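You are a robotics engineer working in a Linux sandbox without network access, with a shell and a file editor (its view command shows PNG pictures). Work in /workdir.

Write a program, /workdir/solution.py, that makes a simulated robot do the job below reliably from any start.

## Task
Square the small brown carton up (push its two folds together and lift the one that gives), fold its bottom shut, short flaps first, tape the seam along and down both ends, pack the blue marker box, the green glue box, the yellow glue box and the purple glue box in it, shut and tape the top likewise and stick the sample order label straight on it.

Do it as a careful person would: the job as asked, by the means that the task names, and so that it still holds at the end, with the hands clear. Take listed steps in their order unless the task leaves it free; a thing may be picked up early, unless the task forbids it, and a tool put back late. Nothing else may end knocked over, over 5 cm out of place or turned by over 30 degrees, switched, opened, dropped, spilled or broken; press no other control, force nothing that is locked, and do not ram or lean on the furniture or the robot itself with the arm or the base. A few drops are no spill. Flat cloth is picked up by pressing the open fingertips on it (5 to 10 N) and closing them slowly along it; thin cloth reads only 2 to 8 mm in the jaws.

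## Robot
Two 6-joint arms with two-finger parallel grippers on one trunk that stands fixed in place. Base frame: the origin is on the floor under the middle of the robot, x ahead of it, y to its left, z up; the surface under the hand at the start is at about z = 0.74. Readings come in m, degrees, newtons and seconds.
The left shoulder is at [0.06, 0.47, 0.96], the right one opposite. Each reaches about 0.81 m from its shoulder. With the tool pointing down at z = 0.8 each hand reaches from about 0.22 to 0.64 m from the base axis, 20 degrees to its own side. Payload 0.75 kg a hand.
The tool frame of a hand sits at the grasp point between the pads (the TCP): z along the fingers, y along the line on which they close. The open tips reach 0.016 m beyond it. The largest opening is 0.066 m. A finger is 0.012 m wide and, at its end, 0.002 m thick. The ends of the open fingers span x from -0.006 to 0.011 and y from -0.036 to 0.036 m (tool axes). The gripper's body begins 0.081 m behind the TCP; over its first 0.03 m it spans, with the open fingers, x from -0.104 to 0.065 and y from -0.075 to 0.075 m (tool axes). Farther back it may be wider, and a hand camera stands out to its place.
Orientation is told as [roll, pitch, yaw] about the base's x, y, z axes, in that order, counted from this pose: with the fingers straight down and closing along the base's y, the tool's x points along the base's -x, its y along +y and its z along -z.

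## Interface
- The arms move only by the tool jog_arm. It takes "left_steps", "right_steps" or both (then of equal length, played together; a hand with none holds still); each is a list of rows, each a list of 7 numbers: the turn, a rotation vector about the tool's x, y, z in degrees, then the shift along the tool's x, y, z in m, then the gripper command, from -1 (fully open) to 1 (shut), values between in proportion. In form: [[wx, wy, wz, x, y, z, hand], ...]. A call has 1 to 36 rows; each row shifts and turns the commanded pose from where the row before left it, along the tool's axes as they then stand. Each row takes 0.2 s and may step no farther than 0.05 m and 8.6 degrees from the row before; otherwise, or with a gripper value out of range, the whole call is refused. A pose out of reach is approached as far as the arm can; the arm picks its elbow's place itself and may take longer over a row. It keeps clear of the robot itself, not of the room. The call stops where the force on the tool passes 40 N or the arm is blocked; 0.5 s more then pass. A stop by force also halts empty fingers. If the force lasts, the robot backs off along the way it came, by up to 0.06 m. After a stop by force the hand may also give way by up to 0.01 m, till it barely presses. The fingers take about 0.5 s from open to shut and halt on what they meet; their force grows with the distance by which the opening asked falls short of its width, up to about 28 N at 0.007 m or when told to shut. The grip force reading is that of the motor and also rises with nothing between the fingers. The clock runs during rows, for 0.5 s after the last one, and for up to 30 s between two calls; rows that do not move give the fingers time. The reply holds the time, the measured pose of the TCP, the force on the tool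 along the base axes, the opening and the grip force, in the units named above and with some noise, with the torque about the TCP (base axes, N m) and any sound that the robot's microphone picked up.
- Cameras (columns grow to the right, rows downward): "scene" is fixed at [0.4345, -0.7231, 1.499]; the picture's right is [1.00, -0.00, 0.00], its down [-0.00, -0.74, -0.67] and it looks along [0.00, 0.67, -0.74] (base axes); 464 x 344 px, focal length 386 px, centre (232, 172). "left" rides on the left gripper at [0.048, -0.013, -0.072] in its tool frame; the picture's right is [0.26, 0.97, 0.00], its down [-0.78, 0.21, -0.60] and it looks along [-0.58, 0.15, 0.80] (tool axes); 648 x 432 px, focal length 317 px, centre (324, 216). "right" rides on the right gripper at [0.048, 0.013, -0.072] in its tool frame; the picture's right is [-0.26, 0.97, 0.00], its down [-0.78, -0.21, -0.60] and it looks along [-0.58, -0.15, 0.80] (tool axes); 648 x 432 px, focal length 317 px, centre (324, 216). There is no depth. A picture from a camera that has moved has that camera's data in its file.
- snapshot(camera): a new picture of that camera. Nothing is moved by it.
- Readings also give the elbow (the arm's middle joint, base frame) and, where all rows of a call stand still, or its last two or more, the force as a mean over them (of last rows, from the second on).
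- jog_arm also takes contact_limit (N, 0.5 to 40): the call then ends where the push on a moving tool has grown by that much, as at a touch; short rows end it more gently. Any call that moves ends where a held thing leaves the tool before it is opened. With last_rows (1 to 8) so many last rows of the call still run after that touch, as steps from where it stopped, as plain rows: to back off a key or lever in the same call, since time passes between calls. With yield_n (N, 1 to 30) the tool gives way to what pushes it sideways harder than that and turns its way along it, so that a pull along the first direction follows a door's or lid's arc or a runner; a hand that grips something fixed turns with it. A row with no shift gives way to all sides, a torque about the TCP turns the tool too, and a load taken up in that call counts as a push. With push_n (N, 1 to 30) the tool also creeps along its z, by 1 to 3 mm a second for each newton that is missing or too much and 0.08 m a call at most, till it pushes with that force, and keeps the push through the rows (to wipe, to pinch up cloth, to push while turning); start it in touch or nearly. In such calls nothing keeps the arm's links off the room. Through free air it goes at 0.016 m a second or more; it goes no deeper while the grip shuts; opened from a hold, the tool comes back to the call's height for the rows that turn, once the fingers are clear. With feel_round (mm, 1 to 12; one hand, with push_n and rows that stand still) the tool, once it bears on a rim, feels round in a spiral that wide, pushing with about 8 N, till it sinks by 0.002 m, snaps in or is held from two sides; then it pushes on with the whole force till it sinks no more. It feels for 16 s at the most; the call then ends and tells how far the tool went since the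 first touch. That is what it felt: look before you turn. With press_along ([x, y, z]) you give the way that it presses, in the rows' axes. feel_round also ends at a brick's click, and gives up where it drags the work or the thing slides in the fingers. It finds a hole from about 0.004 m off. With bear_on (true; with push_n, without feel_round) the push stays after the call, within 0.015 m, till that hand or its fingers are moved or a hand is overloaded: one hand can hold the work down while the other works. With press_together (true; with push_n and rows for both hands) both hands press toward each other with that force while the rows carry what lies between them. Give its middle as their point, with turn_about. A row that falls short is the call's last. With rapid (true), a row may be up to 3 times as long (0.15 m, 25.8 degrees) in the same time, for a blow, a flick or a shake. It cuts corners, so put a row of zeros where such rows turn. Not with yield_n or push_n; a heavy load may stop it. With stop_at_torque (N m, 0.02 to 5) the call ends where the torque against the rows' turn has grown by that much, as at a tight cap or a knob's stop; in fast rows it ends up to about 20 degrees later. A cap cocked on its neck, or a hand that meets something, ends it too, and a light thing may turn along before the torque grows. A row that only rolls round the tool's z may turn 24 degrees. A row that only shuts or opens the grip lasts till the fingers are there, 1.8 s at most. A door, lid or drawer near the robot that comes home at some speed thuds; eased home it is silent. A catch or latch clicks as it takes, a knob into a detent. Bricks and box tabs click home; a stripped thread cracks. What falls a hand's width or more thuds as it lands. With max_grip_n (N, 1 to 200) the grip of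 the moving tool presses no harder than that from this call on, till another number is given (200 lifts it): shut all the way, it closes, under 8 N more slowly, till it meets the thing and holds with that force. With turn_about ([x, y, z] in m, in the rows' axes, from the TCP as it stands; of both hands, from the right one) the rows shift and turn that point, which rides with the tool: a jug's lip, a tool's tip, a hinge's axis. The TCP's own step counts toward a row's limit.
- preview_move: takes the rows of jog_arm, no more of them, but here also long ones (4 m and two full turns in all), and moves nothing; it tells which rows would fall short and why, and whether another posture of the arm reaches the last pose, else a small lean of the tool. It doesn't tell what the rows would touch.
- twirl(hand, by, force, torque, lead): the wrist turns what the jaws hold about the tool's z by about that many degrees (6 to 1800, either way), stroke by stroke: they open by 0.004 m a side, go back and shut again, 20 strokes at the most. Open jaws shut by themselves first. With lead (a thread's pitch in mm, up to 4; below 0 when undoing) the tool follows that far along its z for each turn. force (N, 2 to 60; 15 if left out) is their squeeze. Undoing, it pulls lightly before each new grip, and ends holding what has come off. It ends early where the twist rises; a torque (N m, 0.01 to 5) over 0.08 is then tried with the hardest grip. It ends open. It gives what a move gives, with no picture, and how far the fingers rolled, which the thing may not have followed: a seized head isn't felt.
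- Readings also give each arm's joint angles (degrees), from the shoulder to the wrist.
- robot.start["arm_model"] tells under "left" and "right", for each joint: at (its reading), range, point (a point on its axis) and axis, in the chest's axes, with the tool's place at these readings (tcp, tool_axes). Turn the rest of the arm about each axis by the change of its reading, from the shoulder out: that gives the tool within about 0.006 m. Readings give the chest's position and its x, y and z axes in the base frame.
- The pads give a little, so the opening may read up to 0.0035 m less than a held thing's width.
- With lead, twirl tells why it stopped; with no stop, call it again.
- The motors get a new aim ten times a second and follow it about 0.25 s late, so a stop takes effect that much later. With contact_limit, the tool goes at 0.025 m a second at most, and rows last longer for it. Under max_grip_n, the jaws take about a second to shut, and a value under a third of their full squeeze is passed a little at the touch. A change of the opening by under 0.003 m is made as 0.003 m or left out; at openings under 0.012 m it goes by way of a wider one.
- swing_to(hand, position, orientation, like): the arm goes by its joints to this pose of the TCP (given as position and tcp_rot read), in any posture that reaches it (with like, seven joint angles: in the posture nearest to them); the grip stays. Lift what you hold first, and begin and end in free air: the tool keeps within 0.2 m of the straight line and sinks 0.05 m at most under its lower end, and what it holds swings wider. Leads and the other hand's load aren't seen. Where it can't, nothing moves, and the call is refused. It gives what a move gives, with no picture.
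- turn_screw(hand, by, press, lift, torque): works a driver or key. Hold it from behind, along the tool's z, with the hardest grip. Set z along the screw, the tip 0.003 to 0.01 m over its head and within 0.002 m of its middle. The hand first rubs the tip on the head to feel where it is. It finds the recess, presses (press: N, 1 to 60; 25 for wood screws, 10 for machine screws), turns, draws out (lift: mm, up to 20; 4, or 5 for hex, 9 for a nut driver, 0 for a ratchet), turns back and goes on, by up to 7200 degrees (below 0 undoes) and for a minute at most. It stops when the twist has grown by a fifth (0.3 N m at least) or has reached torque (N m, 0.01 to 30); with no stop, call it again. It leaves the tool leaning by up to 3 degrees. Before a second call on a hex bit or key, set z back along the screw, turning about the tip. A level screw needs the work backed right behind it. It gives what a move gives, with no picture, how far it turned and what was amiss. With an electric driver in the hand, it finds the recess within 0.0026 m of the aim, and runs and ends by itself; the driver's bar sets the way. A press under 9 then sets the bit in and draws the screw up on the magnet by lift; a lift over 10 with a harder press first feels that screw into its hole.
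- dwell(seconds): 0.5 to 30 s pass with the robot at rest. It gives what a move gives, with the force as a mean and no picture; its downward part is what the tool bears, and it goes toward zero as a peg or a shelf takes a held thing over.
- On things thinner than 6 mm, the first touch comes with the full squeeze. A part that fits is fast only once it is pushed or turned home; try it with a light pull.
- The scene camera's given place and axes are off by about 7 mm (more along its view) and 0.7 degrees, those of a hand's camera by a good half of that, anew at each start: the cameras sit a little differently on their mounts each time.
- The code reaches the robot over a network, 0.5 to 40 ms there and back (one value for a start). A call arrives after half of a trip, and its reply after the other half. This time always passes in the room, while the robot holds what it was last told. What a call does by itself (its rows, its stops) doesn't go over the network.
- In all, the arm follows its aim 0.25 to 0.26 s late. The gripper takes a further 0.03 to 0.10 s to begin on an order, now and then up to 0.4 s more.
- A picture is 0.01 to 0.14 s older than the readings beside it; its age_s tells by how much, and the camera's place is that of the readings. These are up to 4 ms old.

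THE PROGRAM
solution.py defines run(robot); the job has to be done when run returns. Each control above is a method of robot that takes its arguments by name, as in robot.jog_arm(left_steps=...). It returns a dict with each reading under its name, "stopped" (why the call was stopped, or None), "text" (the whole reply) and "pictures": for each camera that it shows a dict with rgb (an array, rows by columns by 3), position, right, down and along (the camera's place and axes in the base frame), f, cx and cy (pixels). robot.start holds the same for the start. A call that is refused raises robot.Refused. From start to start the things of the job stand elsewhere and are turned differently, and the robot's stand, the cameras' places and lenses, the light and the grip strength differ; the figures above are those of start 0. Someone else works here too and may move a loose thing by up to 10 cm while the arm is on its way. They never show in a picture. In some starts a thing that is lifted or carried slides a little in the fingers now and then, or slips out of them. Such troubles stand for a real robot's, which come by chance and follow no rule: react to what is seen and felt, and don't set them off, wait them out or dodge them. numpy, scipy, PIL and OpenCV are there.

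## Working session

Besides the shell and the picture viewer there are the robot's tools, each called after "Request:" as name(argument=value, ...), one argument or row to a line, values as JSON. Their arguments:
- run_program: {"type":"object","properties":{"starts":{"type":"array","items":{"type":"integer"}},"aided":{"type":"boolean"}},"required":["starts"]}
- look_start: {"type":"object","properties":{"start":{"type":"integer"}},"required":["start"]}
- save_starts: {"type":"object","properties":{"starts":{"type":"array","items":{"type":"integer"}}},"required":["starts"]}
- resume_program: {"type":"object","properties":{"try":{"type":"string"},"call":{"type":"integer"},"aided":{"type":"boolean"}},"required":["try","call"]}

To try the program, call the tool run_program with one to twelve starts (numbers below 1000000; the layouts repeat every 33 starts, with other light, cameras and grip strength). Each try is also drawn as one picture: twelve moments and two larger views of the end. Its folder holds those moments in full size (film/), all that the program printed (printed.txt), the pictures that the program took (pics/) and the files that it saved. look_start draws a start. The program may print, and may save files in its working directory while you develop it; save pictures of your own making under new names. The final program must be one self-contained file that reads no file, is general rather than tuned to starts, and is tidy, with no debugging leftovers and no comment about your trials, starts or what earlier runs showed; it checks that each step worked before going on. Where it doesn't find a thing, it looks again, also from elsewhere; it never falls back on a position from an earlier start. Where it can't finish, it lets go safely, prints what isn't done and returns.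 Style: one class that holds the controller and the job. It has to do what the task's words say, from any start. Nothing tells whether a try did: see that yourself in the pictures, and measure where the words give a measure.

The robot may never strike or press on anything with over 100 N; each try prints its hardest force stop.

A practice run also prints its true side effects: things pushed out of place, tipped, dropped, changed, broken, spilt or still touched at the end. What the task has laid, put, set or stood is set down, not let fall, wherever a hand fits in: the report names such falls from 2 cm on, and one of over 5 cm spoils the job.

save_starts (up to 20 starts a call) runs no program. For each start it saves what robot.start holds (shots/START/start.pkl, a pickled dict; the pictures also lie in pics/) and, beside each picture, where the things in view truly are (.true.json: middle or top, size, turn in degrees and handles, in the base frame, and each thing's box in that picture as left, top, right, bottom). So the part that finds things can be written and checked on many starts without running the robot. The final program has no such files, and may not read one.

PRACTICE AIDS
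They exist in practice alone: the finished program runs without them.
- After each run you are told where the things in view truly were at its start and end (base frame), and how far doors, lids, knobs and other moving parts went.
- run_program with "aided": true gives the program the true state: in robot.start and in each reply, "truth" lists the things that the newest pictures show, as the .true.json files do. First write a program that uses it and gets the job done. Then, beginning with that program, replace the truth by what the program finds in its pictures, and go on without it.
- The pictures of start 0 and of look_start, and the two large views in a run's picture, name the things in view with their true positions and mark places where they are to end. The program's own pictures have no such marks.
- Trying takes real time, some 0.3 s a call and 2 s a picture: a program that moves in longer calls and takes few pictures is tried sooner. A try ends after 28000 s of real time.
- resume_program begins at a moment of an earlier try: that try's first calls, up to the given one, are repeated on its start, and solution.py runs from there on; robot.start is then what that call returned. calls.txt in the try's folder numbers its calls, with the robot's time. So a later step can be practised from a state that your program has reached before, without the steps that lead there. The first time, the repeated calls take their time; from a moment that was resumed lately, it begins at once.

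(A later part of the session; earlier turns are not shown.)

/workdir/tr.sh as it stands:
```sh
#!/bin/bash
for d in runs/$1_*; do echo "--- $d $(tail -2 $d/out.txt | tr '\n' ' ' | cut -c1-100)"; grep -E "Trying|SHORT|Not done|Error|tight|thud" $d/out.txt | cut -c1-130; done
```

Request:
run_program(
  starts=[622,623,624,625,626,627,628,629,630,631,632,633],
  aided=true,
)

```text
start 622: the program ran to its end; ended at 1112 s after 572 calls; force stops 0; side effects: none; picture: runs/157_start622/film.png
truly, at the start (base frame, m): small brown carton middle [0.355, 0.025, 0.742], turned -85.0 degrees; blue marker box middle [0.601, 0.271, 0.76], turned 49.0 degrees; small brown carton inside top [0.31, 0.022, 0.828], turned -85.0 degrees; green glue box middle [0.583, 0.125, 0.761], turned -91.0 degrees; yellow glue box middle [0.412, 0.271, 0.754], turned 19.0 degrees; purple glue box middle [0.479, 0.426, 0.754], turned -122.0 degrees; sample order label middle [0.373, -0.329, 0.815], turned -104.0 degrees; small brown carton left top flap middle [0.442, 0.068, 0.749], turned to 0.0 degrees (shut 90.0, open 0.0); small brown carton left wall middle [0.352, 0.06, 0.749], turned to 2.0 degrees (shut 90.0, open 0.0); small brown carton front bottom flap middle [0.261, 0.018, 0.742], turned to 0.0 degrees (shut 90.0, open 0.0); small brown carton left bottom flap middle [0.262, 0.053, 0.749], turned to 0.0 degrees (shut 90.0, open 0.0); small brown carton back bottom flap middle [0.275, -0.151, 0.752], turned to 0.0 degrees (shut 90.0, open 0.0); small brown carton front top flap middle [0.448, 0.033, 0.742], turned to 0.0 degrees (shut 90.0, open 0.0); small brown carton back wall middle [0.368, -0.144, 0.752], turned to 178.0 degrees (shut 90.0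, open 0.0); small brown carton back top flap middle [0.462, -0.137, 0.752], turned to 0.0 degrees (shut 90.0, open 0.0); label feeder middle [0.399, -0.335, 0.777], turned -104.0 degrees
truly, at the end (base frame, m): small brown carton middle [0.357, -0.137, 0.792], turned 158.0 degrees; sample order label middle [0.375, -0.092, 0.845], turned -111.0 degrees; label feeder middle [0.399, -0.335, 0.777], turned -104.0 degrees; blue tape gun middle [0.403, -0.534, 0.769], turned 9.0 degrees; small brown carton front top flap middle [0.373, -0.096, 0.843], turned to 90.7 degrees (shut 90.0, open 0.0); small brown carton left top flap middle [0.461, -0.085, 0.829], turned to 103.4 degrees (shut 90.0, open 0.0)
truly, parts that move: small brown carton left top flap turns from 90 (shut) to 0 (open) degrees: 0 at the start, -38.6 to 172 on the way, 103.4 at the end; small brown carton left wall turns from 90 (shut) to 0 (open) degrees: 2 at the start, 2 to 132.2 on the way, 88.3 at the end; small brown carton front bottom flap turns from 90 (shut) to 0 (open) degrees: 0 at the start, 0 to 90.7 on the way, 90.2 at the end; small brown carton left bottom flap turns from 90 (shut) to 0 (open) degrees: 0 at the start, -0.1 to 172 on the way, 89.9 at the end; small brown carton back bottom flap turns from 90 (shut) to 0 (open) degrees: 0 at the start, 0 to 90.7 on the way, 90.2 at the end; small brown carton front top flap turns from 90 (shut) to 0 (open) degrees: 0 at the start, -40.2 to 90.7 on the way, 90.7 at the end; small brown carton back wall turns from 90 (shut) to 0 (open) degrees: 178 at the start, 47.8 to 178 on the way, 91.7 at the end; small brown carton back top flap turns from 90 (shut) to 0 (open) degrees: 0 at the start, -39.7 to 90.7 on the way, 90.6 at the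 end

start 623: the program ran to its end; ended at 1032 s after 551 calls; force stops 0; side effects: none; picture: runs/157_start623/film.png
truly, at the start (base frame, m): small brown carton middle [0.332, 0.063, 0.742], turned -96.0 degrees; blue marker box middle [0.45, 0.273, 0.76], turned -3.0 degrees; small brown carton inside top [0.287, 0.068, 0.828], turned -96.0 degrees; green glue box middle [0.478, 0.408, 0.761], turned -78.0 degrees; yellow glue box middle [0.25, 0.265, 0.754], turned -106.0 degrees; purple glue box middle [0.356, 0.404, 0.754], turned 13.0 degrees; sample order label middle [0.505, -0.288, 0.815], turned -80.0 degrees; small brown carton back wall middle [0.315, -0.106, 0.752], turned to 178.0 degrees (shut 90.0, open 0.0); small brown carton front top flap middle [0.425, 0.054, 0.742], turned to 0.0 degrees (shut 90.0, open 0.0); small brown carton left wall middle [0.335, 0.098, 0.749], turned to 2.0 degrees (shut 90.0, open 0.0); small brown carton back top flap middle [0.408, -0.115, 0.752], turned to 0.0 degrees (shut 90.0, open 0.0); small brown carton left top flap middle [0.425, 0.089, 0.749], turned to 0.0 degrees (shut 90.0, open 0.0); small brown carton back bottom flap middle [0.221, -0.096, 0.752], turned to 0.0 degrees (shut 90.0, open 0.0); small brown carton left bottom flap middle [0.246, 0.108, 0.749], turned to 0.0 degrees (shut 90.0, open 0.0); leaflet middle [0.691, 0.072, 0.873], turned -89.0 degrees; label feeder middle [0.53, -0.284, 0.777], turned -80.0 degrees
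truly, at the end (base frame, m): small brown carton middle [0.348, -0.127, 0.792], turned 158.0 degrees; sample order label middle [0.363, -0.085, 0.845], turned -112.0 degrees; blue tape gun middle [0.485, -0.429, 0.769], turned -2.0 degrees; label feeder middle [0.53, -0.284, 0.777], turned -80.0 degrees; small brown carton front top flap middle [0.364, -0.087, 0.843], turned to 90.7 degrees (shut 90.0, open 0.0)
truly, parts that move: small brown carton back wall turns from 90 (shut) to 0 (open) degrees: 178 at the start, 48.4 to 178 on the way, 91.7 at the end; small brown carton front top flap turns from 90 (shut) to 0 (open) degrees: 0 at the start, -40.1 to 90.7 on the way, 90.7 at the end; small brown carton left wall turns from 90 (shut) to 0 (open) degrees: 2 at the start, 2 to 131.6 on the way, 88.3 at the end; small brown carton back top flap turns from 90 (shut) to 0 (open) degrees: 0 at the start, -41.4 to 90.7 on the way, 90.6 at the end; small brown carton left top flap turns from 90 (shut) to 0 (open) degrees: 0 at the start, -41.4 to 172 on the way, 103.7 at the end; small brown carton back bottom flap turns from 90 (shut) to 0 (open) degrees: 0 at the start, 0 to 90.7 on the way, 90.2 at the end; small brown carton left bottom flap turns from 90 (shut) to 0 (open) degrees: 0 at the start, -0.2 to 172 on the way, 89.9 at the end; small brown carton right top flap turns from 90 (shut) to 0 (open) degrees: -0 at the start, -40.3 to 172 on the way, 103.7 at the end

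start 624: the program ran to its end; ended at 993 s after 536 calls; force stops 0; side effects: none; picture: runs/157_start624/film.png
truly, at the start (base frame, m): small brown carton middle [0.43, 0.025, 0.742], turned -90.0 degrees; blue marker box middle [0.511, 0.429, 0.76], turned -160.0 degrees; small brown carton inside top [0.385, 0.025, 0.828], turned -90.0 degrees; green glue box middle [0.297, 0.273, 0.761], turned 68.0 degrees; yellow glue box middle [0.438, 0.219, 0.754], turned 126.0 degrees; purple glue box middle [0.323, 0.394, 0.754], turned -31.0 degrees; sample order label middle [0.525, -0.36, 0.815], turned -90.0 degrees; small brown carton front bottom flap middle [0.336, 0.025, 0.742], turned to 0.0 degrees (shut 90.0, open 0.0); small brown carton back bottom flap middle [0.336, -0.145, 0.752], turned to 0.0 degrees (shut 90.0, open 0.0); small brown carton left bottom flap middle [0.34, 0.06, 0.749], turned to 0.0 degrees (shut 90.0, open 0.0); small brown carton back wall middle [0.43, -0.145, 0.752], turned to 178.0 degrees (shut 90.0, open 0.0); small brown carton left wall middle [0.43, 0.06, 0.749], turned to 2.0 degrees (shut 90.0, open 0.0); small brown carton right bottom flap middle [0.34, -0.18, 0.745], turned to -0.0 degrees (shut 90.0, open 0.0); small brown carton right wall middle [0.43, -0.18, 0.745], turned to 2.0 degrees (shut 90.0, open 0.0); small brown carton front top flap middle [0.524, 0.025, 0.742], turned to 0.0 degrees (shut 90.0, open 0.0); small brown carton back top flap middle [0.524, -0.145, 0.752], turned to 0.0 degrees (shut 90.0, open 0.0)
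truly, at the end (base frame, m): small brown carton middle [0.342, -0.13, 0.792], turned 158.0 degrees; sample order label middle [0.356, -0.088, 0.845], turned -112.0 degrees; blue tape gun middle [0.446, -0.494, 0.769], turned 9.0 degrees; label feeder middle [0.551, -0.36, 0.777], turned -90.0 degrees; small brown carton front top flap middle [0.358, -0.09, 0.843], turned to 90.6 degrees (shut 90.0, open 0.0)
truly, parts that move: small brown carton front bottom flap turns from 90 (shut) to 0 (open) degrees: 0 at the start, -1 to 90.6 on the way, 90.2 at the end; small brown carton back bottom flap turns from 90 (shut) to 0 (open) degrees: 0 at the start, 0 to 90.6 on the way, 90.2 at the end; small brown carton left bottom flap turns from 90 (shut) to 0 (open) degrees: 0 at the start, -0.4 to 172 on the way, 89.9 at the end; small brown carton back wall turns from 90 (shut) to 0 (open) degrees: 178 at the start, 46.1 to 178 on the way, 92.2 at the end; small brown carton left wall turns from 90 (shut) to 0 (open) degrees: 2 at the start, 2 to 133.9 on the way, 87.8 at the end; small brown carton right bottom flap turns from 90 (shut) to 0 (open) degrees: -0 at the start, -0.6 to 172 on the way, 89.8 at the end; small brown carton right wall turns from 90 (shut) to 0 (open) degrees: 2 at the start, 2 to 133.9 on the way, 87.8 at the end; small brown carton front top flap turns from 90 (shut) to 0 (open) degrees: 0 at the start, -38.3 to 90.6 on the way, 90.6 at the end

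start 625: the program ran to its end; ended at 1075 s after 573 calls; force stops 0; side effects: none; picture: runs/157_start625/film.png
truly, at the start (base frame, m): small brown carton middle [0.38, 0.025, 0.742], turned -90.0 degrees; blue marker box middle [0.546, 0.2, 0.76], turned -178.0 degrees; small brown carton inside top [0.335, 0.025, 0.828], turned -90.0 degrees; green glue box middle [0.537, 0.28, 0.761], turned 7.0 degrees; yellow glue box middle [0.31, 0.23, 0.754], turned 0.0 degrees; purple glue box middle [0.418, 0.348, 0.754], turned -109.0 degrees; sample order label middle [0.475, -0.36, 0.815], turned -90.0 degrees; small brown carton back wall middle [0.38, -0.145, 0.752], turned to 178.0 degrees (shut 90.0, open 0.0); small brown carton left wall middle [0.38, 0.06, 0.749], turned to 2.0 degrees (shut 90.0, open 0.0); small brown carton front bottom flap middle [0.286, 0.025, 0.742], turned to 0.0 degrees (shut 90.0, open 0.0); small brown carton back bottom flap middle [0.286, -0.145, 0.752], turned to 0.0 degrees (shut 90.0, open 0.0); small brown carton left bottom flap middle [0.29, 0.06, 0.749], turned to 0.0 degrees (shut 90.0, open 0.0); small brown carton front top flap middle [0.474, 0.025, 0.742], turned to 0.0 degrees (shut 90.0, open 0.0); small brown carton back top flap middle [0.474, -0.145, 0.752], turned to 0.0 degrees (shut 90.0, open 0.0); small brown carton left top flap middle [0.47, 0.06, 0.749], turned to 0.0 degrees (shut 90.0, open 0.0); label feeder middle [0.501, -0.36, 0.777], turned -90.0 degrees
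truly, at the end (base frame, m): small brown carton middle [0.352, -0.131, 0.792], turned 158.0 degrees; sample order label middle [0.364, -0.088, 0.845], turned -111.0 degrees; label feeder middle [0.5, -0.359, 0.777], turned -91.0 degrees; blue tape gun middle [0.39, -0.493, 0.769], turned 11.0 degrees; small brown carton front top flap middle [0.368, -0.091, 0.843], turned to 90.6 degrees (shut 90.0, open 0.0)
truly, parts that move: small brown carton back wall turns from 90 (shut) to 0 (open) degrees: 178 at the start, 45.5 to 178 on the way, 92.2 at the end; small brown carton left wall turns from 90 (shut) to 0 (open) degrees: 2 at the start, 2 to 134.5 on the way, 87.8 at the end; small brown carton front bottom flap turns from 90 (shut) to 0 (open) degrees: 0 at the start, -0.9 to 90.6 on the way, 90.1 at the end; small brown carton back bottom flap turns from 90 (shut) to 0 (open) degrees: 0 at the start, 0 to 90.6 on the way, 90.2 at the end; small brown carton left bottom flap turns from 90 (shut) to 0 (open) degrees: 0 at the start, -0.1 to 172 on the way, 89.9 at the end; small brown carton front top flap turns from 90 (shut) to 0 (open) degrees: 0 at the start, -38.2 to 90.6 on the way, 90.6 at the end; small brown carton back top flap turns from 90 (shut) to 0 (open) degrees: 0 at the start, -41.9 to 90.6 on the way, 90.5 at the end; small brown carton left top flap turns from 90 (shut) to 0 (open) degrees: 0 at the start, -39.3 to 172 on the way, 103.9 at the end

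start 626: the program ran to its end; ended at 1020 s after 549 calls; force stops 0; side effects: none; picture: runs/157_start626/film.png
truly, at the start (base frame, m): small brown carton middle [0.465, 0.05, 0.742], turned -123.0 degrees; blue marker box middle [0.56, 0.259, 0.76], turned 176.0 degrees; small brown carton inside top [0.427, 0.074, 0.828], turned -123.0 degrees; green glue box middle [0.536, 0.349, 0.761], turned 33.0 degrees; yellow glue box middle [0.324, 0.27, 0.754], turned -43.0 degrees; purple glue box middle [0.405, 0.47, 0.754], turned 44.0 degrees; sample order label middle [0.561, -0.294, 0.815], turned -91.0 degrees; small brown carton back bottom flap middle [0.294, -0.042, 0.752], turned to 0.0 degrees (shut 90.0, open 0.0); small brown carton back wall middle [0.373, -0.093, 0.752], turned to 178.0 degrees (shut 90.0, open 0.0); small brown carton right bottom flap middle [0.278, -0.074, 0.745], turned to -0.0 degrees (shut 90.0, open 0.0); small brown carton right wall middle [0.353, -0.123, 0.745], turned to 2.0 degrees (shut 90.0, open 0.0); small brown carton left bottom flap middle [0.408, 0.128, 0.749], turned to 0.0 degrees (shut 90.0, open 0.0); small brown carton back top flap middle [0.451, -0.144, 0.752], turned to 0.0 degrees (shut 90.0, open 0.0); small brown carton front bottom flap middle [0.386, 0.1, 0.742], turned to 0.0 degrees (shut 90.0, open 0.0); small brown carton right top flap middle [0.429, -0.172, 0.745], turned to -0.0 degrees (shut 90.0, open 0.0); small brown carton left wall middle [0.484, 0.079, 0.749], turned to 2.0 degrees (shut 90.0, open 0.0)
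truly, at the end (base frame, m): small brown carton middle [0.341, -0.129, 0.792], turned 158.0 degrees; sample order label middle [0.352, -0.085, 0.845], turned -112.0 degrees; blue tape gun middle [0.471, -0.494, 0.769], turned 15.0 degrees; small brown carton front top flap middle [0.356, -0.089, 0.843], turned to 90.6 degrees (shut 90.0, open 0.0); label feeder middle [0.587, -0.295, 0.777], turned -91.0 degrees
truly, parts that move: small brown carton back bottom flap turns from 90 (shut) to 0 (open) degrees: 0 at the start, 0 to 90.6 on the way, 90.2 at the end; small brown carton back wall turns from 90 (shut) to 0 (open) degrees: 178 at the start, 46.4 to 178 on the way, 92.2 at the end; small brown carton right bottom flap turns from 90 (shut) to 0 (open) degrees: -0 at the start, -0.9 to 172 on the way, 89.8 at the end; small brown carton right wall turns from 90 (shut) to 0 (open) degrees: 2 at the start, 2 to 133.6 on the way, 87.8 at the end; small brown carton left bottom flap turns from 90 (shut) to 0 (open) degrees: 0 at the start, 0 to 172 on the way, 89.9 at the end; small brown carton back top flap turns from 90 (shut) to 0 (open) degrees: 0 at the start, -43.9 to 90.6 on the way, 90.5 at the end; small brown carton front bottom flap turns from 90 (shut) to 0 (open) degrees: 0 at the start, 0 to 90.6 on the way, 90.2 at the end; small brown carton right top flap turns from 90 (shut) to 0 (open) degrees: -0 at the start, -39.6 to 172 on the way, 103.9 at the end

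start 627: the program ran to its end; ended at 1105 s after 597 calls; force stops 0; side effects: none; picture: runs/157_start627/film.png
truly, at the start (base frame, m): small brown carton middle [0.323, -0.036, 0.742], turned -93.0 degrees; blue marker box middle [0.556, 0.23, 0.76], turned 36.0 degrees; small brown carton inside top [0.278, -0.034, 0.828], turned -93.0 degrees; green glue box middle [0.3, 0.333, 0.761], turned 77.0 degrees; yellow glue box middle [0.402, 0.186, 0.754], turned -17.0 degrees; purple glue box middle [0.444, 0.334, 0.754], turned -5.0 degrees; sample order label middle [0.513, -0.393, 0.815], turned -82.0 degrees; small brown carton left wall middle [0.324, -0.001, 0.749], turned to 2.0 degrees (shut 90.0, open 0.0); small brown carton left top flap middle [0.414, -0.006, 0.749], turned to 0.0 degrees (shut 90.0, open 0.0); small brown carton front top flap middle [0.416, -0.041, 0.742], turned to 0.0 degrees (shut 90.0, open 0.0); small brown carton left bottom flap middle [0.235, 0.003, 0.749], turned to 0.0 degrees (shut 90.0, open 0.0); small brown carton front bottom flap middle [0.229, -0.032, 0.742], turned to 0.0 degrees (shut 90.0, open 0.0); small brown carton back wall middle [0.314, -0.206, 0.752], turned to 178.0 degrees (shut 90.0, open 0.0); small brown carton back top flap middle [0.408, -0.211, 0.752], turned to 0.0 degrees (shut 90.0, open 0.0); small brown carton back bottom flap middle [0.221, -0.202, 0.752], turned to 0.0 degrees (shut 90.0, open 0.0); small brown carton right wall middle [0.313, -0.241, 0.745], turned to 2.0 degrees (shut 90.0, open 0.0)
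truly, at the end (base frame, m): small brown carton middle [0.357, -0.136, 0.792], turned 159.0 degrees; sample order label middle [0.37, -0.09, 0.845], turned -110.0 degrees; label feeder middle [0.539, -0.39, 0.777], turned -82.0 degrees; blue tape gun middle [0.426, -0.566, 0.769], turned 3.0 degrees; small brown carton front top flap middle [0.372, -0.096, 0.843], turned to 90.6 degrees (shut 90.0, open 0.0)
truly, parts that move: small brown carton left wall turns from 90 (shut) to 0 (open) degrees: 2 at the start, 2 to 133.6 on the way, 87.9 at the end; small brown carton left top flap turns from 90 (shut) to 0 (open) degrees: 0 at the start, -40.8 to 172 on the way, 103.7 at the end; small brown carton front top flap turns from 90 (shut) to 0 (open) degrees: 0 at the start, -38.4 to 90.6 on the way, 90.6 at the end; small brown carton left bottom flap turns from 90 (shut) to 0 (open) degrees: 0 at the start, -0.1 to 172 on the way, 89.9 at the end; small brown carton front bottom flap turns from 90 (shut) to 0 (open) degrees: 0 at the start, -0.3 to 90.6 on the way, 90.2 at the end; small brown carton back wall turns from 90 (shut) to 0 (open) degrees: 178 at the start, 46.4 to 178 on the way, 92.1 at the end; small brown carton back top flap turns from 90 (shut) to 0 (open) degrees: 0 at the start, -40.6 to 90.6 on the way, 90.5 at the end; small brown carton back bottom flap turns from 90 (shut) to 0 (open) degrees: 0 at the start, 0 to 90.6 on the way, 90.2 at the end

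start 628: the program ran to its end; ended at 1015 s after 550 calls; force stops 0; side effects: none; picture: runs/157_start628/film.png
truly, at the start (base frame, m): small brown carton middle [0.384, -0.063, 0.742], turned -62.0 degrees; blue marker box middle [0.484, 0.225, 0.76], turned -179.0 degrees; small brown carton inside top [0.344, -0.084, 0.828], turned -62.0 degrees; green glue box middle [0.527, 0.126, 0.761], turned -4.0 degrees; yellow glue box middle [0.318, 0.142, 0.754], turned -146.0 degrees; purple glue box middle [0.272, 0.326, 0.754], turned 145.0 degrees; sample order label middle [0.52, -0.431, 0.815], turned -94.0 degrees; small brown carton front bottom flap middle [0.301, -0.107, 0.742], turned to 0.0 degrees (shut 90.0, open 0.0); small brown carton left bottom flap middle [0.288, -0.074, 0.749], turned to 0.0 degrees (shut 90.0, open 0.0); small brown carton back bottom flap middle [0.379, -0.257, 0.752], turned to 0.0 degrees (shut 90.0, open 0.0); small brown carton left wall middle [0.367, -0.032, 0.749], turned to 2.0 degrees (shut 90.0, open 0.0); small brown carton back wall middle [0.463, -0.214, 0.752], turned to 178.0 degrees (shut 90.0, open 0.0); small brown carton left top flap middle [0.447, 0.01, 0.749], turned to 0.0 degrees (shut 90.0, open 0.0); small brown carton front top flap middle [0.467, -0.02, 0.742], turned to 0.0 degrees (shut 90.0, open 0.0); small brown carton back top flap middle [0.546, -0.17, 0.752], turned to 0.0 degrees (shut 90.0, open 0.0)
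truly, at the end (base frame, m): small brown carton middle [0.341, -0.13, 0.792], turned 157.0 degrees; sample order label middle [0.355, -0.085, 0.845], turned -113.0 degrees; label feeder middle [0.546, -0.433, 0.777], turned -94.0 degrees; small brown carton front top flap middle [0.358, -0.09, 0.843], turned to 90.6 degrees (shut 90.0, open 0.0); blue tape gun middle [0.461, -0.595, 0.769], turned -7.0 degrees
truly, parts that move: small brown carton front bottom flap turns from 90 (shut) to 0 (open) degrees: 0 at the start, -0.1 to 90.6 on the way, 90.2 at the end; small brown carton left bottom flap turns from 90 (shut) to 0 (open) degrees: 0 at the start, -1 to 172 on the way, 89.9 at the end; small brown carton back bottom flap turns from 90 (shut) to 0 (open) degrees: 0 at the start, 0 to 90.6 on the way, 90.2 at the end; small brown carton left wall turns from 90 (shut) to 0 (open) degrees: 2 at the start, 2 to 134.2 on the way, 87.8 at the end; small brown carton back wall turns from 90 (shut) to 0 (open) degrees: 178 at the start, 45.8 to 178 on the way, 92.2 at the end; small brown carton left top flap turns from 90 (shut) to 0 (open) degrees: 0 at the start, -40 to 172 on the way, 103.6 at the end; small brown carton front top flap turns from 90 (shut) to 0 (open) degrees: 0 at the start, -39.2 to 90.6 on the way, 90.6 at the end; small brown carton back top flap turns from 90 (shut) to 0 (open) degrees: 0 at the start, -40.8 to 90.6 on the way, 90.5 at the end

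start 629: the program ran to its end; ended at 758 s after 450 calls; force stops 0; side effects: sample colour was dropped, not set down; purple glue box was let fall 6 cm into its place; picture: runs/157_start629/film.png
truly, at the start (base frame, m): small brown carton middle [0.332, 0.065, 0.742], turned -77.0 degrees; blue marker box middle [0.548, 0.364, 0.76], turned -89.0 degrees; small brown carton inside top [0.289, 0.055, 0.828], turned -77.0 degrees; green glue box middle [0.429, 0.447, 0.761], turned 91.0 degrees; yellow glue box middle [0.38, 0.304, 0.754], turned -9.0 degrees; purple glue box middle [0.313, 0.493, 0.754], turned 174.0 degrees; sample order label middle [0.379, -0.294, 0.815], turned -98.0 degrees; small brown carton back bottom flap middle [0.28, -0.122, 0.752], turned to 0.0 degrees (shut 90.0, open 0.0); small brown carton front bottom flap middle [0.241, 0.043, 0.742], turned to 0.0 degrees (shut 90.0, open 0.0); small brown carton back wall middle [0.371, -0.1, 0.752], turned to 178.0 degrees (shut 90.0, open 0.0); small brown carton left bottom flap middle [0.236, 0.078, 0.749], turned to 0.0 degrees (shut 90.0, open 0.0); small brown carton left wall middle [0.324, 0.099, 0.749], turned to 2.0 degrees (shut 90.0, open 0.0); small brown carton back top flap middle [0.462, -0.079, 0.752], turned to 0.0 degrees (shut 90.0, open 0.0); small brown carton front top flap middle [0.423, 0.087, 0.742], turned to 0.0 degrees (shut 90.0, open 0.0); small brown carton left top flap middle [0.411, 0.12, 0.749], turned to 0.0 degrees (shut 90.0, open 0.0); label feeder middle [0.405, -0.297, 0.777], turned -98.0 degrees
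truly, at the end (base frame, m): small brown carton middle [0.347, -0.039, 0.792], turned 155.0 degrees; blue marker box middle [0.548, 0.364, 0.76], turned -89.0 degrees; small brown carton inside top [0.384, 0.039, 0.748], turned 155.0 degrees; green glue box middle [0.429, 0.447, 0.761], turned 91.0 degrees; yellow glue box middle [0.405, 0.094, 0.764], turned -25.0 degrees; purple glue box middle [0.393, 0.519, 0.782], turned 120.0 degrees; sample order label middle [0.379, -0.294, 0.815], turned -98.0 degrees; small brown carton back top flap middle [0.422, 0.134, 0.883], turned to -20.9 degrees (shut 90.0, open 0.0); label feeder middle [0.405, -0.297, 0.777], turned -98.0 degrees; blue tape gun middle [0.434, -0.464, 0.769], turned -17.0 degrees; small brown carton right top flap middle [0.257, 0.098, 0.88], turned to -20.4 degrees (shut 90.0, open 0.0); small brown carton front top flap middle [0.341, -0.053, 0.884], turned to -20.2 degrees (shut 90.0, open 0.0); small brown carton back wall middle [0.416, 0.12, 0.792], turned to 91.7 degrees (shut 90.0, open 0.0)
truly, parts that move: small brown carton back bottom flap turns from 90 (shut) to 0 (open) degrees: 0 at the start, 0 to 90.7 on the way, 90.4 at the end; small brown carton front bottom flap turns from 90 (shut) to 0 (open) degrees: 0 at the start, -0.9 to 90.7 on the way, 90.4 at the end; small brown carton back wall turns from 90 (shut) to 0 (open) degrees: 178 at the start, 47.4 to 178 on the way, 91.7 at the end; small brown carton left bottom flap turns from 90 (shut) to 0 (open) degrees: 0 at the start, -0.5 to 172 on the way, 91.4 at the end; small brown carton left wall turns from 90 (shut) to 0 (open) degrees: 2 at the start, 2 to 132.6 on the way, 88.3 at the end; small brown carton back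 top flap turns from 90 (shut) to 0 (open) degrees: 0 at the start, -41.9 to 2.5 on the way, -20.9 at the end; small brown carton front top flap turns from 90 (shut) to 0 (open) degrees: 0 at the start, -40.5 to 3.3 on the way, -20.2 at the end; small brown carton left top flap turns from 90 (shut) to 0 (open) degrees: 0 at the start, -38.5 to 0 on the way, -19.1 at the end

start 630: the program ran to its end; ended at 1068 s after 578 calls; force stops 0; side effects: none; picture: runs/157_start630/film.png
truly, at the start (base frame, m): small brown carton middle [0.331, -0.041, 0.742], turned -75.0 degrees; blue marker box middle [0.467, 0.415, 0.76], turned 49.0 degrees; small brown carton inside top [0.288, -0.053, 0.828], turned -75.0 degrees; green glue box middle [0.577, 0.003, 0.761], turned 27.0 degrees; yellow glue box middle [0.268, 0.207, 0.754], turned -159.0 degrees; purple glue box middle [0.282, 0.362, 0.754], turned -131.0 degrees; sample order label middle [0.482, -0.383, 0.815], turned -81.0 degrees; small brown carton left bottom flap middle [0.235, -0.03, 0.749], turned to 0.0 degrees (shut 90.0, open 0.0); small brown carton left wall middle [0.322, -0.007, 0.749], turned to 2.0 degrees (shut 90.0, open 0.0); small brown carton front bottom flap middle [0.24, -0.065, 0.742], turned to 0.0 degrees (shut 90.0, open 0.0); small brown carton left top flap middle [0.409, 0.016, 0.749], turned to 0.0 degrees (shut 90.0, open 0.0); small brown carton front top flap middle [0.421, -0.017, 0.742], turned to 0.0 degrees (shut 90.0, open 0.0); small brown carton back bottom flap middle [0.283, -0.229, 0.752], turned to 0.0 degrees (shut 90.0, open 0.0); small brown carton back wall middle [0.374, -0.205, 0.752], turned to 178.0 degrees (shut 90.0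, open 0.0); small brown carton back top flap middle [0.465, -0.182, 0.752], turned to 0.0 degrees (shut 90.0, open 0.0)
truly, at the end (base frame, m): small brown carton middle [0.355, -0.136, 0.792], turned 160.0 degrees; sample order label middle [0.366, -0.092, 0.845], turned -110.0 degrees; label feeder middle [0.508, -0.379, 0.777], turned -81.0 degrees; blue tape gun middle [0.417, -0.525, 0.769], turned 9.0 degrees; small brown carton front top flap middle [0.37, -0.096, 0.843], turned to 90.6 degrees (shut 90.0, open 0.0)
truly, parts that move: small brown carton left bottom flap turns from 90 (shut) to 0 (open) degrees: 0 at the start, 0 to 172 on the way, 89.9 at the end; small brown carton left wall turns from 90 (shut) to 0 (open) degrees: 2 at the start, 2 to 133.8 on the way, 87.9 at the end; small brown carton front bottom flap turns from 90 (shut) to 0 (open) degrees: 0 at the start, -0.5 to 90.6 on the way, 90.2 at the end; small brown carton left top flap turns from 90 (shut) to 0 (open) degrees: 0 at the start, -38.9 to 172 on the way, 104 at the end; small brown carton front top flap turns from 90 (shut) to 0 (open) degrees: 0 at the start, -39.8 to 90.6 on the way, 90.6 at the end; small brown carton back bottom flap turns from 90 (shut) to 0 (open) degrees: 0 at the start, -0.3 to 90.6 on the way, 90.2 at the end; small brown carton back wall turns from 90 (shut) to 0 (open) degrees: 178 at the start, 46.2 to 178 on the way, 92.1 at the end; small brown carton back top flap turns from 90 (shut) to 0 (open) degrees: 0 at the start, -40.9 to 90.6 on the way, 90.5 at the end

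start 631: the program ran to its end; ended at 1128 s after 604 calls; force stops 0; side effects: none; picture: runs/157_start631/film.png
truly, at the start (base frame, m): blue marker box middle [0.542, 0.165, 0.76], turned 76.0 degrees; small brown carton inside top [0.229, -0.068, 0.828], turned -68.0 degrees; green glue box middle [0.379, 0.209, 0.761], turned 136.0 degrees; yellow glue box middle [0.251, 0.18, 0.754], turned -118.0 degrees; purple glue box middle [0.357, 0.354, 0.754], turned 30.0 degrees; sample order label middle [0.411, -0.393, 0.815], turned -80.0 degrees; small brown carton left top flap middle [0.34, 0.016, 0.749], turned to 0.0 degrees (shut 90.0, open 0.0); small brown carton left wall middle [0.257, -0.018, 0.749], turned to 2.0 degrees (shut 90.0, open 0.0); small brown carton front top flap middle [0.357, -0.015, 0.742], turned to 0.0 degrees (shut 90.0, open 0.0); small brown carton left bottom flap middle [0.174, -0.053, 0.749], turned to 0.0 degrees (shut 90.0, open 0.0); small brown carton front bottom flap middle [0.184, -0.087, 0.742], turned to 0.0 degrees (shut 90.0, open 0.0); small brown carton back wall middle [0.335, -0.208, 0.752], turned to 178.0 degrees (shut 90.0, open 0.0); small brown carton back top flap middle [0.422, -0.172, 0.752], turned to 0.0 degrees (shut 90.0, open 0.0); small brown carton back bottom flap middle [0.249, -0.244, 0.752], turned to 0.0 degrees (shut 90.0, open 0.0)
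truly, at the end (base frame, m): small brown carton middle [0.358, -0.13, 0.792], turned 159.0 degrees; sample order label middle [0.369, -0.083, 0.845], turned -110.0 degrees; label feeder middle [0.437, -0.389, 0.777], turned -80.0 degrees; blue tape gun middle [0.413, -0.564, 0.769], turned 17.0 degrees; small brown carton front top flap middle [0.374, -0.09, 0.843], turned to 90.6 degrees (shut 90.0, open 0.0)
truly, parts that move: small brown carton left top flap turns from 90 (shut) to 0 (open) degrees: 0 at the start, -39.7 to 172 on the way, 103.7 at the end; small brown carton left wall turns from 90 (shut) to 0 (open) degrees: 2 at the start, 2 to 130.2 on the way, 87.8 at the end; small brown carton front top flap turns from 90 (shut) to 0 (open) degrees: 0 at the start, -40.1 to 90.6 on the way, 90.6 at the end; small brown carton left bottom flap turns from 90 (shut) to 0 (open) degrees: 0 at the start, -0.7 to 172 on the way, 89.9 at the end; small brown carton front bottom flap turns from 90 (shut) to 0 (open) degrees: 0 at the start, 0 to 90.6 on the way, 90.2 at the end; small brown carton back wall turns from 90 (shut) to 0 (open) degrees: 178 at the start, 49.8 to 178 on the way, 92.2 at the end; small brown carton back top flap turns from 90 (shut) to 0 (open) degrees: 0 at the start, -40.9 to 90.6 on the way, 90.5 at the end; small brown carton back bottom flap turns from 90 (shut) to 0 (open) degrees: 0 at the start, 0 to 90.6 on the way, 90.2 at the end

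start 632: the program ran to its end; ended at 1028 s after 548 calls; force stops 0; side effects: none; picture: runs/157_start632/film.png
truly, at the start (base frame, m): blue marker box middle [0.618, 0.383, 0.76], turned 100.0 degrees; small brown carton inside top [0.301, 0.062, 0.828], turned -75.0 degrees; green glue box middle [0.552, 0.028, 0.761], turned -62.0 degrees; yellow glue box middle [0.323, 0.303, 0.754], turned -103.0 degrees; purple glue box middle [0.266, 0.462, 0.754], turned 16.0 degrees; sample order label middle [0.385, -0.283, 0.815], turned -86.0 degrees; small brown carton back wall middle [0.387, -0.091, 0.752], turned to 178.0 degrees (shut 90.0, open 0.0); small brown carton left wall middle [0.335, 0.107, 0.749], turned to 2.0 degrees (shut 90.0, open 0.0); small brown carton back bottom flap middle [0.297, -0.115, 0.752], turned to 0.0 degrees (shut 90.0, open 0.0); small brown carton front bottom flap middle [0.254, 0.05, 0.742], turned to 0.0 degrees (shut 90.0, open 0.0); small brown carton back top flap middle [0.478, -0.067, 0.752], turned to 0.0 degrees (shut 90.0, open 0.0); small brown carton left bottom flap middle [0.248, 0.085, 0.749], turned to 0.0 degrees (shut 90.0, open 0.0); small brown carton front top flap middle [0.435, 0.097, 0.742], turned to 0.0 degrees (shut 90.0, open 0.0); small brown carton left top flap middle [0.422, 0.13, 0.749], turned to 0.0 degrees (shut 90.0, open 0.0); label feeder middle [0.411, -0.281, 0.777], turned -86.0 degrees
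truly, at the end (base frame, m): small brown carton middle [0.358, -0.137, 0.792], turned 159.0 degrees; sample order label middle [0.372, -0.092, 0.845], turned -110.0 degrees; label feeder middle [0.411, -0.281, 0.777], turned -86.0 degrees; blue tape gun middle [0.479, -0.476, 0.769], turned 17.0 degrees; small brown carton front top flap middle [0.373, -0.097, 0.843], turned to 90.6 degrees (shut 90.0, open 0.0)
truly, parts that move: small brown carton back wall turns from 90 (shut) to 0 (open) degrees: 178 at the start, 46.3 to 178 on the way, 92.2 at the end; small brown carton left wall turns from 90 (shut) to 0 (open) degrees: 2 at the start, 2 to 133.7 on the way, 87.8 at the end; small brown carton back bottom flap turns from 90 (shut) to 0 (open) degrees: 0 at the start, 0 to 90.6 on the way, 90.2 at the end; small brown carton front bottom flap turns from 90 (shut) to 0 (open) degrees: 0 at the start, 0 to 90.7 on the way, 90.2 at the end; small brown carton back top flap turns from 90 (shut) to 0 (open) degrees: 0 at the start, -41.9 to 90.6 on the way, 90.5 at the end; small brown carton left bottom flap turns from 90 (shut) to 0 (open) degrees: 0 at the start, 0 to 172 on the way, 89.9 at the end; small brown carton front top flap turns from 90 (shut) to 0 (open) degrees: 0 at the start, -38.3 to 90.6 on the way, 90.6 at the end; small brown carton left top flap turns from 90 (shut) to 0 (open) degrees: 0 at the start, -40.1 to 172 on the way, 103.6 at the end

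start 633: the program ran to its end; ended at 1115 s after 581 calls; force stops 0; side effects: none; picture: runs/157_start633/film.png
truly, at the start (base frame, m): small brown carton middle [0.308, -0.011, 0.742], turned -79.0 degrees; blue marker box middle [0.537, 0.167, 0.76], turned -84.0 degrees; small brown carton inside top [0.265, -0.02, 0.828], turned -79.0 degrees; green glue box middle [0.481, 0.432, 0.761], turned 70.0 degrees; yellow glue box middle [0.326, 0.203, 0.754], turned -54.0 degrees; purple glue box middle [0.312, 0.34, 0.754], turned -74.0 degrees; sample order label middle [0.44, -0.352, 0.815], turned -83.0 degrees; small brown carton back wall middle [0.342, -0.177, 0.752], turned to 178.0 degrees (shut 90.0, open 0.0); small brown carton back top flap middle [0.434, -0.159, 0.752], turned to 0.0 degrees (shut 90.0, open 0.0); small brown carton left top flap middle [0.39, 0.041, 0.749], turned to 0.0 degrees (shut 90.0, open 0.0); small brown carton left wall middle [0.301, 0.024, 0.749], turned to 2.0 degrees (shut 90.0, open 0.0); small brown carton front top flap middle [0.4, 0.008, 0.742], turned to 0.0 degrees (shut 90.0, open 0.0); small brown carton back bottom flap middle [0.25, -0.196, 0.752], turned to 0.0 degrees (shut 90.0, open 0.0); small brown carton front bottom flap middle [0.216, -0.03, 0.742], turned to 0.0 degrees (shut 90.0, open 0.0); small brown carton left bottom flap middle [0.213, 0.006, 0.749], turned to 0.0 degrees (shut 90.0, open 0.0); label feeder middle [0.466, -0.348, 0.777], turned -83.0 degrees
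truly, at the end (base frame, m): small brown carton middle [0.356, -0.135, 0.792], turned 159.0 degrees; sample order label middle [0.369, -0.09, 0.845], turned -111.0 degrees; label feeder middle [0.466, -0.348, 0.777], turned -83.0 degrees; blue tape gun middle [0.448, -0.528, 0.769], turned 12.0 degrees; small brown carton front top flap middle [0.371, -0.095, 0.843], turned to 90.6 degrees (shut 90.0, open 0.0)
truly, parts that move: small brown carton back wall turns from 90 (shut) to 0 (open) degrees: 178 at the start, 47.8 to 178 on the way, 91.8 at the end; small brown carton back top flap turns from 90 (shut) to 0 (open) degrees: 0 at the start, -44.4 to 90.7 on the way, 90.6 at the end; small brown carton left top flap turns from 90 (shut) to 0 (open) degrees: 0 at the start, -37.1 to 172 on the way, 103.9 at the end; small brown carton left wall turns from 90 (shut) to 0 (open) degrees: 2 at the start, 2 to 132.2 on the way, 88.2 at the end; small brown carton front top flap turns from 90 (shut) to 0 (open) degrees: 0 at the start, -34.2 to 90.6 on the way, 90.6 at the end; small brown carton back bottom flap turns from 90 (shut) to 0 (open) degrees: 0 at the start, 0 to 90.7 on the way, 90.2 at the end; small brown carton front bottom flap turns from 90 (shut) to 0 (open) degrees: 0 at the start, -0.1 to 90.7 on the way, 90.2 at the end; small brown carton left bottom flap turns from 90 (shut) to 0 (open) degrees: 0 at the start, -0.2 to 172 on the way, 89.9 at the end
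```

```bash
cd /workdir; ./tr.sh 157; sed -n '/== 11/,$p' runs/157_start629/out.txt | cut -c1-200
```

```text
--- runs/157_start622 The carton is packed, taped and labelled. time 1112.3 calls 572 
Trying to make room: stopped in row 4 (left hand): the held thing left the tool; the commanded pose is now the measured one
  tight left 11
  tight right 5
--- runs/157_start623 The carton is packed, taped and labelled. time 1032.0 calls 551 
--- runs/157_start624 The carton is packed, taped and labelled. time 993.4 calls 536 
--- runs/157_start625 The carton is packed, taped and labelled. time 1075.2 calls 573 
--- runs/157_start626 The carton is packed, taped and labelled. time 1020.0 calls 549 
--- runs/157_start627 The carton is packed, taped and labelled. time 1105.3 calls 597 
Trying to make room: stopped in row 4 (left hand): the held thing left the tool; the commanded pose is now the measured one
  tight right 6
--- runs/157_start628 The carton is packed, taped and labelled. time 1015.0 calls 550 
--- runs/157_start629 Not done: pack the purple box; pack the green box; pack the blue box; fold the short top flaps; fold
Trying to pack the purple box: stopped in row 15 (left hand): the held thing left the tool; the commanded pose is now the measured
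Trying to pack the purple box: the purple is not to be seen
Trying to pack the purple box: the purple is not to be seen
Trying to pack the purple box: the purple is not to be seen
Trying to pack the purple box: the purple is not to be seen
Trying to pack the purple box: the purple is not to be seen
Trying to pack the purple box: the purple is not to be seen
Trying to pack the purple box: the purple is not to be seen
Not done: pack the purple box; pack the green box; pack the blue box; fold the short top flaps; fold the long top flaps; tape the 
--- runs/157_start630 The carton is packed, taped and labelled. time 1067.5 calls 578 
Trying to make room: the blue is not where it was
  tight right 8
--- runs/157_start631 The carton is packed, taped and labelled. time 1128.2 calls 604 
Trying to make room: the blue is not where it was
--- runs/157_start632 The carton is packed, taped and labelled. time 1028.1 calls 548 
--- runs/157_start633 The carton is packed, taped and labelled. time 1114.5 calls 581 
Trying to make room: the yellow is not where it was
== 11 pack the purple box n302 t560
  do pick [180, 22, 0] [0]
  conf 304 purple (0,-2,0) 72 0
  conf 308 purple (1,0,0) 109 0
  inspect 312 (-4,0,3,0,-1,0) 0.99 85 
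  do lower [6, 0] [0]
STOP 313 stopped in row 15 (left hand): the held thing left the tool; the commanded pose is now the measured one
Trying to pack the purple box: stopped in row 15 (left hand): the held thing left the tool; the commanded pose is now the measured
  see 324 carton  (379,36,-25,91,-18,-20,-21,-21) moved(1,-1,0) err(-3,-4,0) 0.92 296
  see 329 purple NOT (422,487,113) moved(0,0,0) err(29,-32,-7) 0.56 49 0.55 48 upright 5
  see 333 purple NOT (422,487,113) moved(0,0,0) err(29,-32,-7) 0.45 74 0.40 70 upright 5
  see 337 purple NOT (422,487,113) moved(0,0,0) err(29,-32,-7) 0.51 120 0.50 117 upright 5
Trying to pack the purple box: the purple is not to be seen
  see 346 purple NOT (422,487,113) moved(0,0,0) err(29,-32,-7) 0.56 49 0.55 49 upright 5
  see 351 purple NOT (422,487,113) moved(0,0,0) err(29,-32,-7) 0.40 70 0.39 69 upright 5
  see 355 purple NOT (422,487,113) moved(0,0,0) err(29,-32,-7) 0.50 120 0.50 118 upright 5
Trying to pack the purple box: the purple is not to be seen
  see 364 purple NOT (422,487,113) moved(0,0,0) err(29,-32,-7) 0.55 49 0.52 45 upright 5
  see 368 purple NOT (422,487,113) moved(0,0,0) err(29,-32,-7) 0.39 68 0.39 67 upright 5
  see 372 purple NOT (422,487,113) moved(0,0,0) err(29,-32,-7) 0.50 117 0.49 114 upright 5
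Trying to pack the purple box: the purple is not to be seen
  see 381 purple NOT (422,487,113) moved(0,0,0) err(29,-32,-7) 0.55 48 0.53 46 upright 5
  see 385 purple NOT (422,487,113) moved(0,0,0) err(29,-32,-7) 0.41 72 0.40 68 upright 5
  see 389 purple NOT (422,487,113) moved(0,0,0) err(29,-32,-7) 0.51 122 0.50 119 upright 5
Trying to pack the purple box: the purple is not to be seen
  see 398 purple NOT (422,487,113) moved(0,0,0) err(29,-32,-7) 0.56 50 0.55 49 upright 5
  see 402 purple NOT (422,487,113) moved(0,0,0) err(29,-32,-7) 0.40 70 0.39 67 upright 5
  see 406 purple NOT (422,487,113) moved(0,0,0) err(29,-32,-7) 0.50 117 0.49 115 upright 5
Trying to pack the purple box: the purple is not to be seen
  see 415 purple NOT (422,487,113) moved(0,0,0) err(29,-32,-7) 0.53 46 0.52 44 upright 5
  see 420 purple NOT (422,487,113) moved(0,0,0) err(29,-32,-7) 0.40 68 0.39 67 upright 5
  see 424 purple NOT (422,487,113) moved(0,0,0) err(29,-32,-7) 0.50 119 0.49 115 upright 5
Trying to pack the purple box: the purple is not to be seen
  see 433 purple NOT (422,487,113) moved(0,0,0) err(29,-32,-7) 0.54 49 0.53 46 upright 5
  see 437 purple NOT (422,487,113) moved(0,0,0) err(29,-32,-7) 0.40 70 0.39 68 upright 5
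  see 441 purple NOT (422,487,113) moved(0,0,0) err(29,-32,-7) 0.50 119 0.49 118 upright 5
Trying to pack the purple box: the purple is not to be seen
[447] end B(347,-39,792) y155 t90 BB90 BT-21 FT-20 LB91 LT-19 LW88 RT-20 
Not done: pack the purple box; pack the green box; pack the blue box; fold the short top flaps; fold the long top flaps; tape the top; put the gun back; stick the label on; rub the label down; take th
time 758.4 calls 450
```

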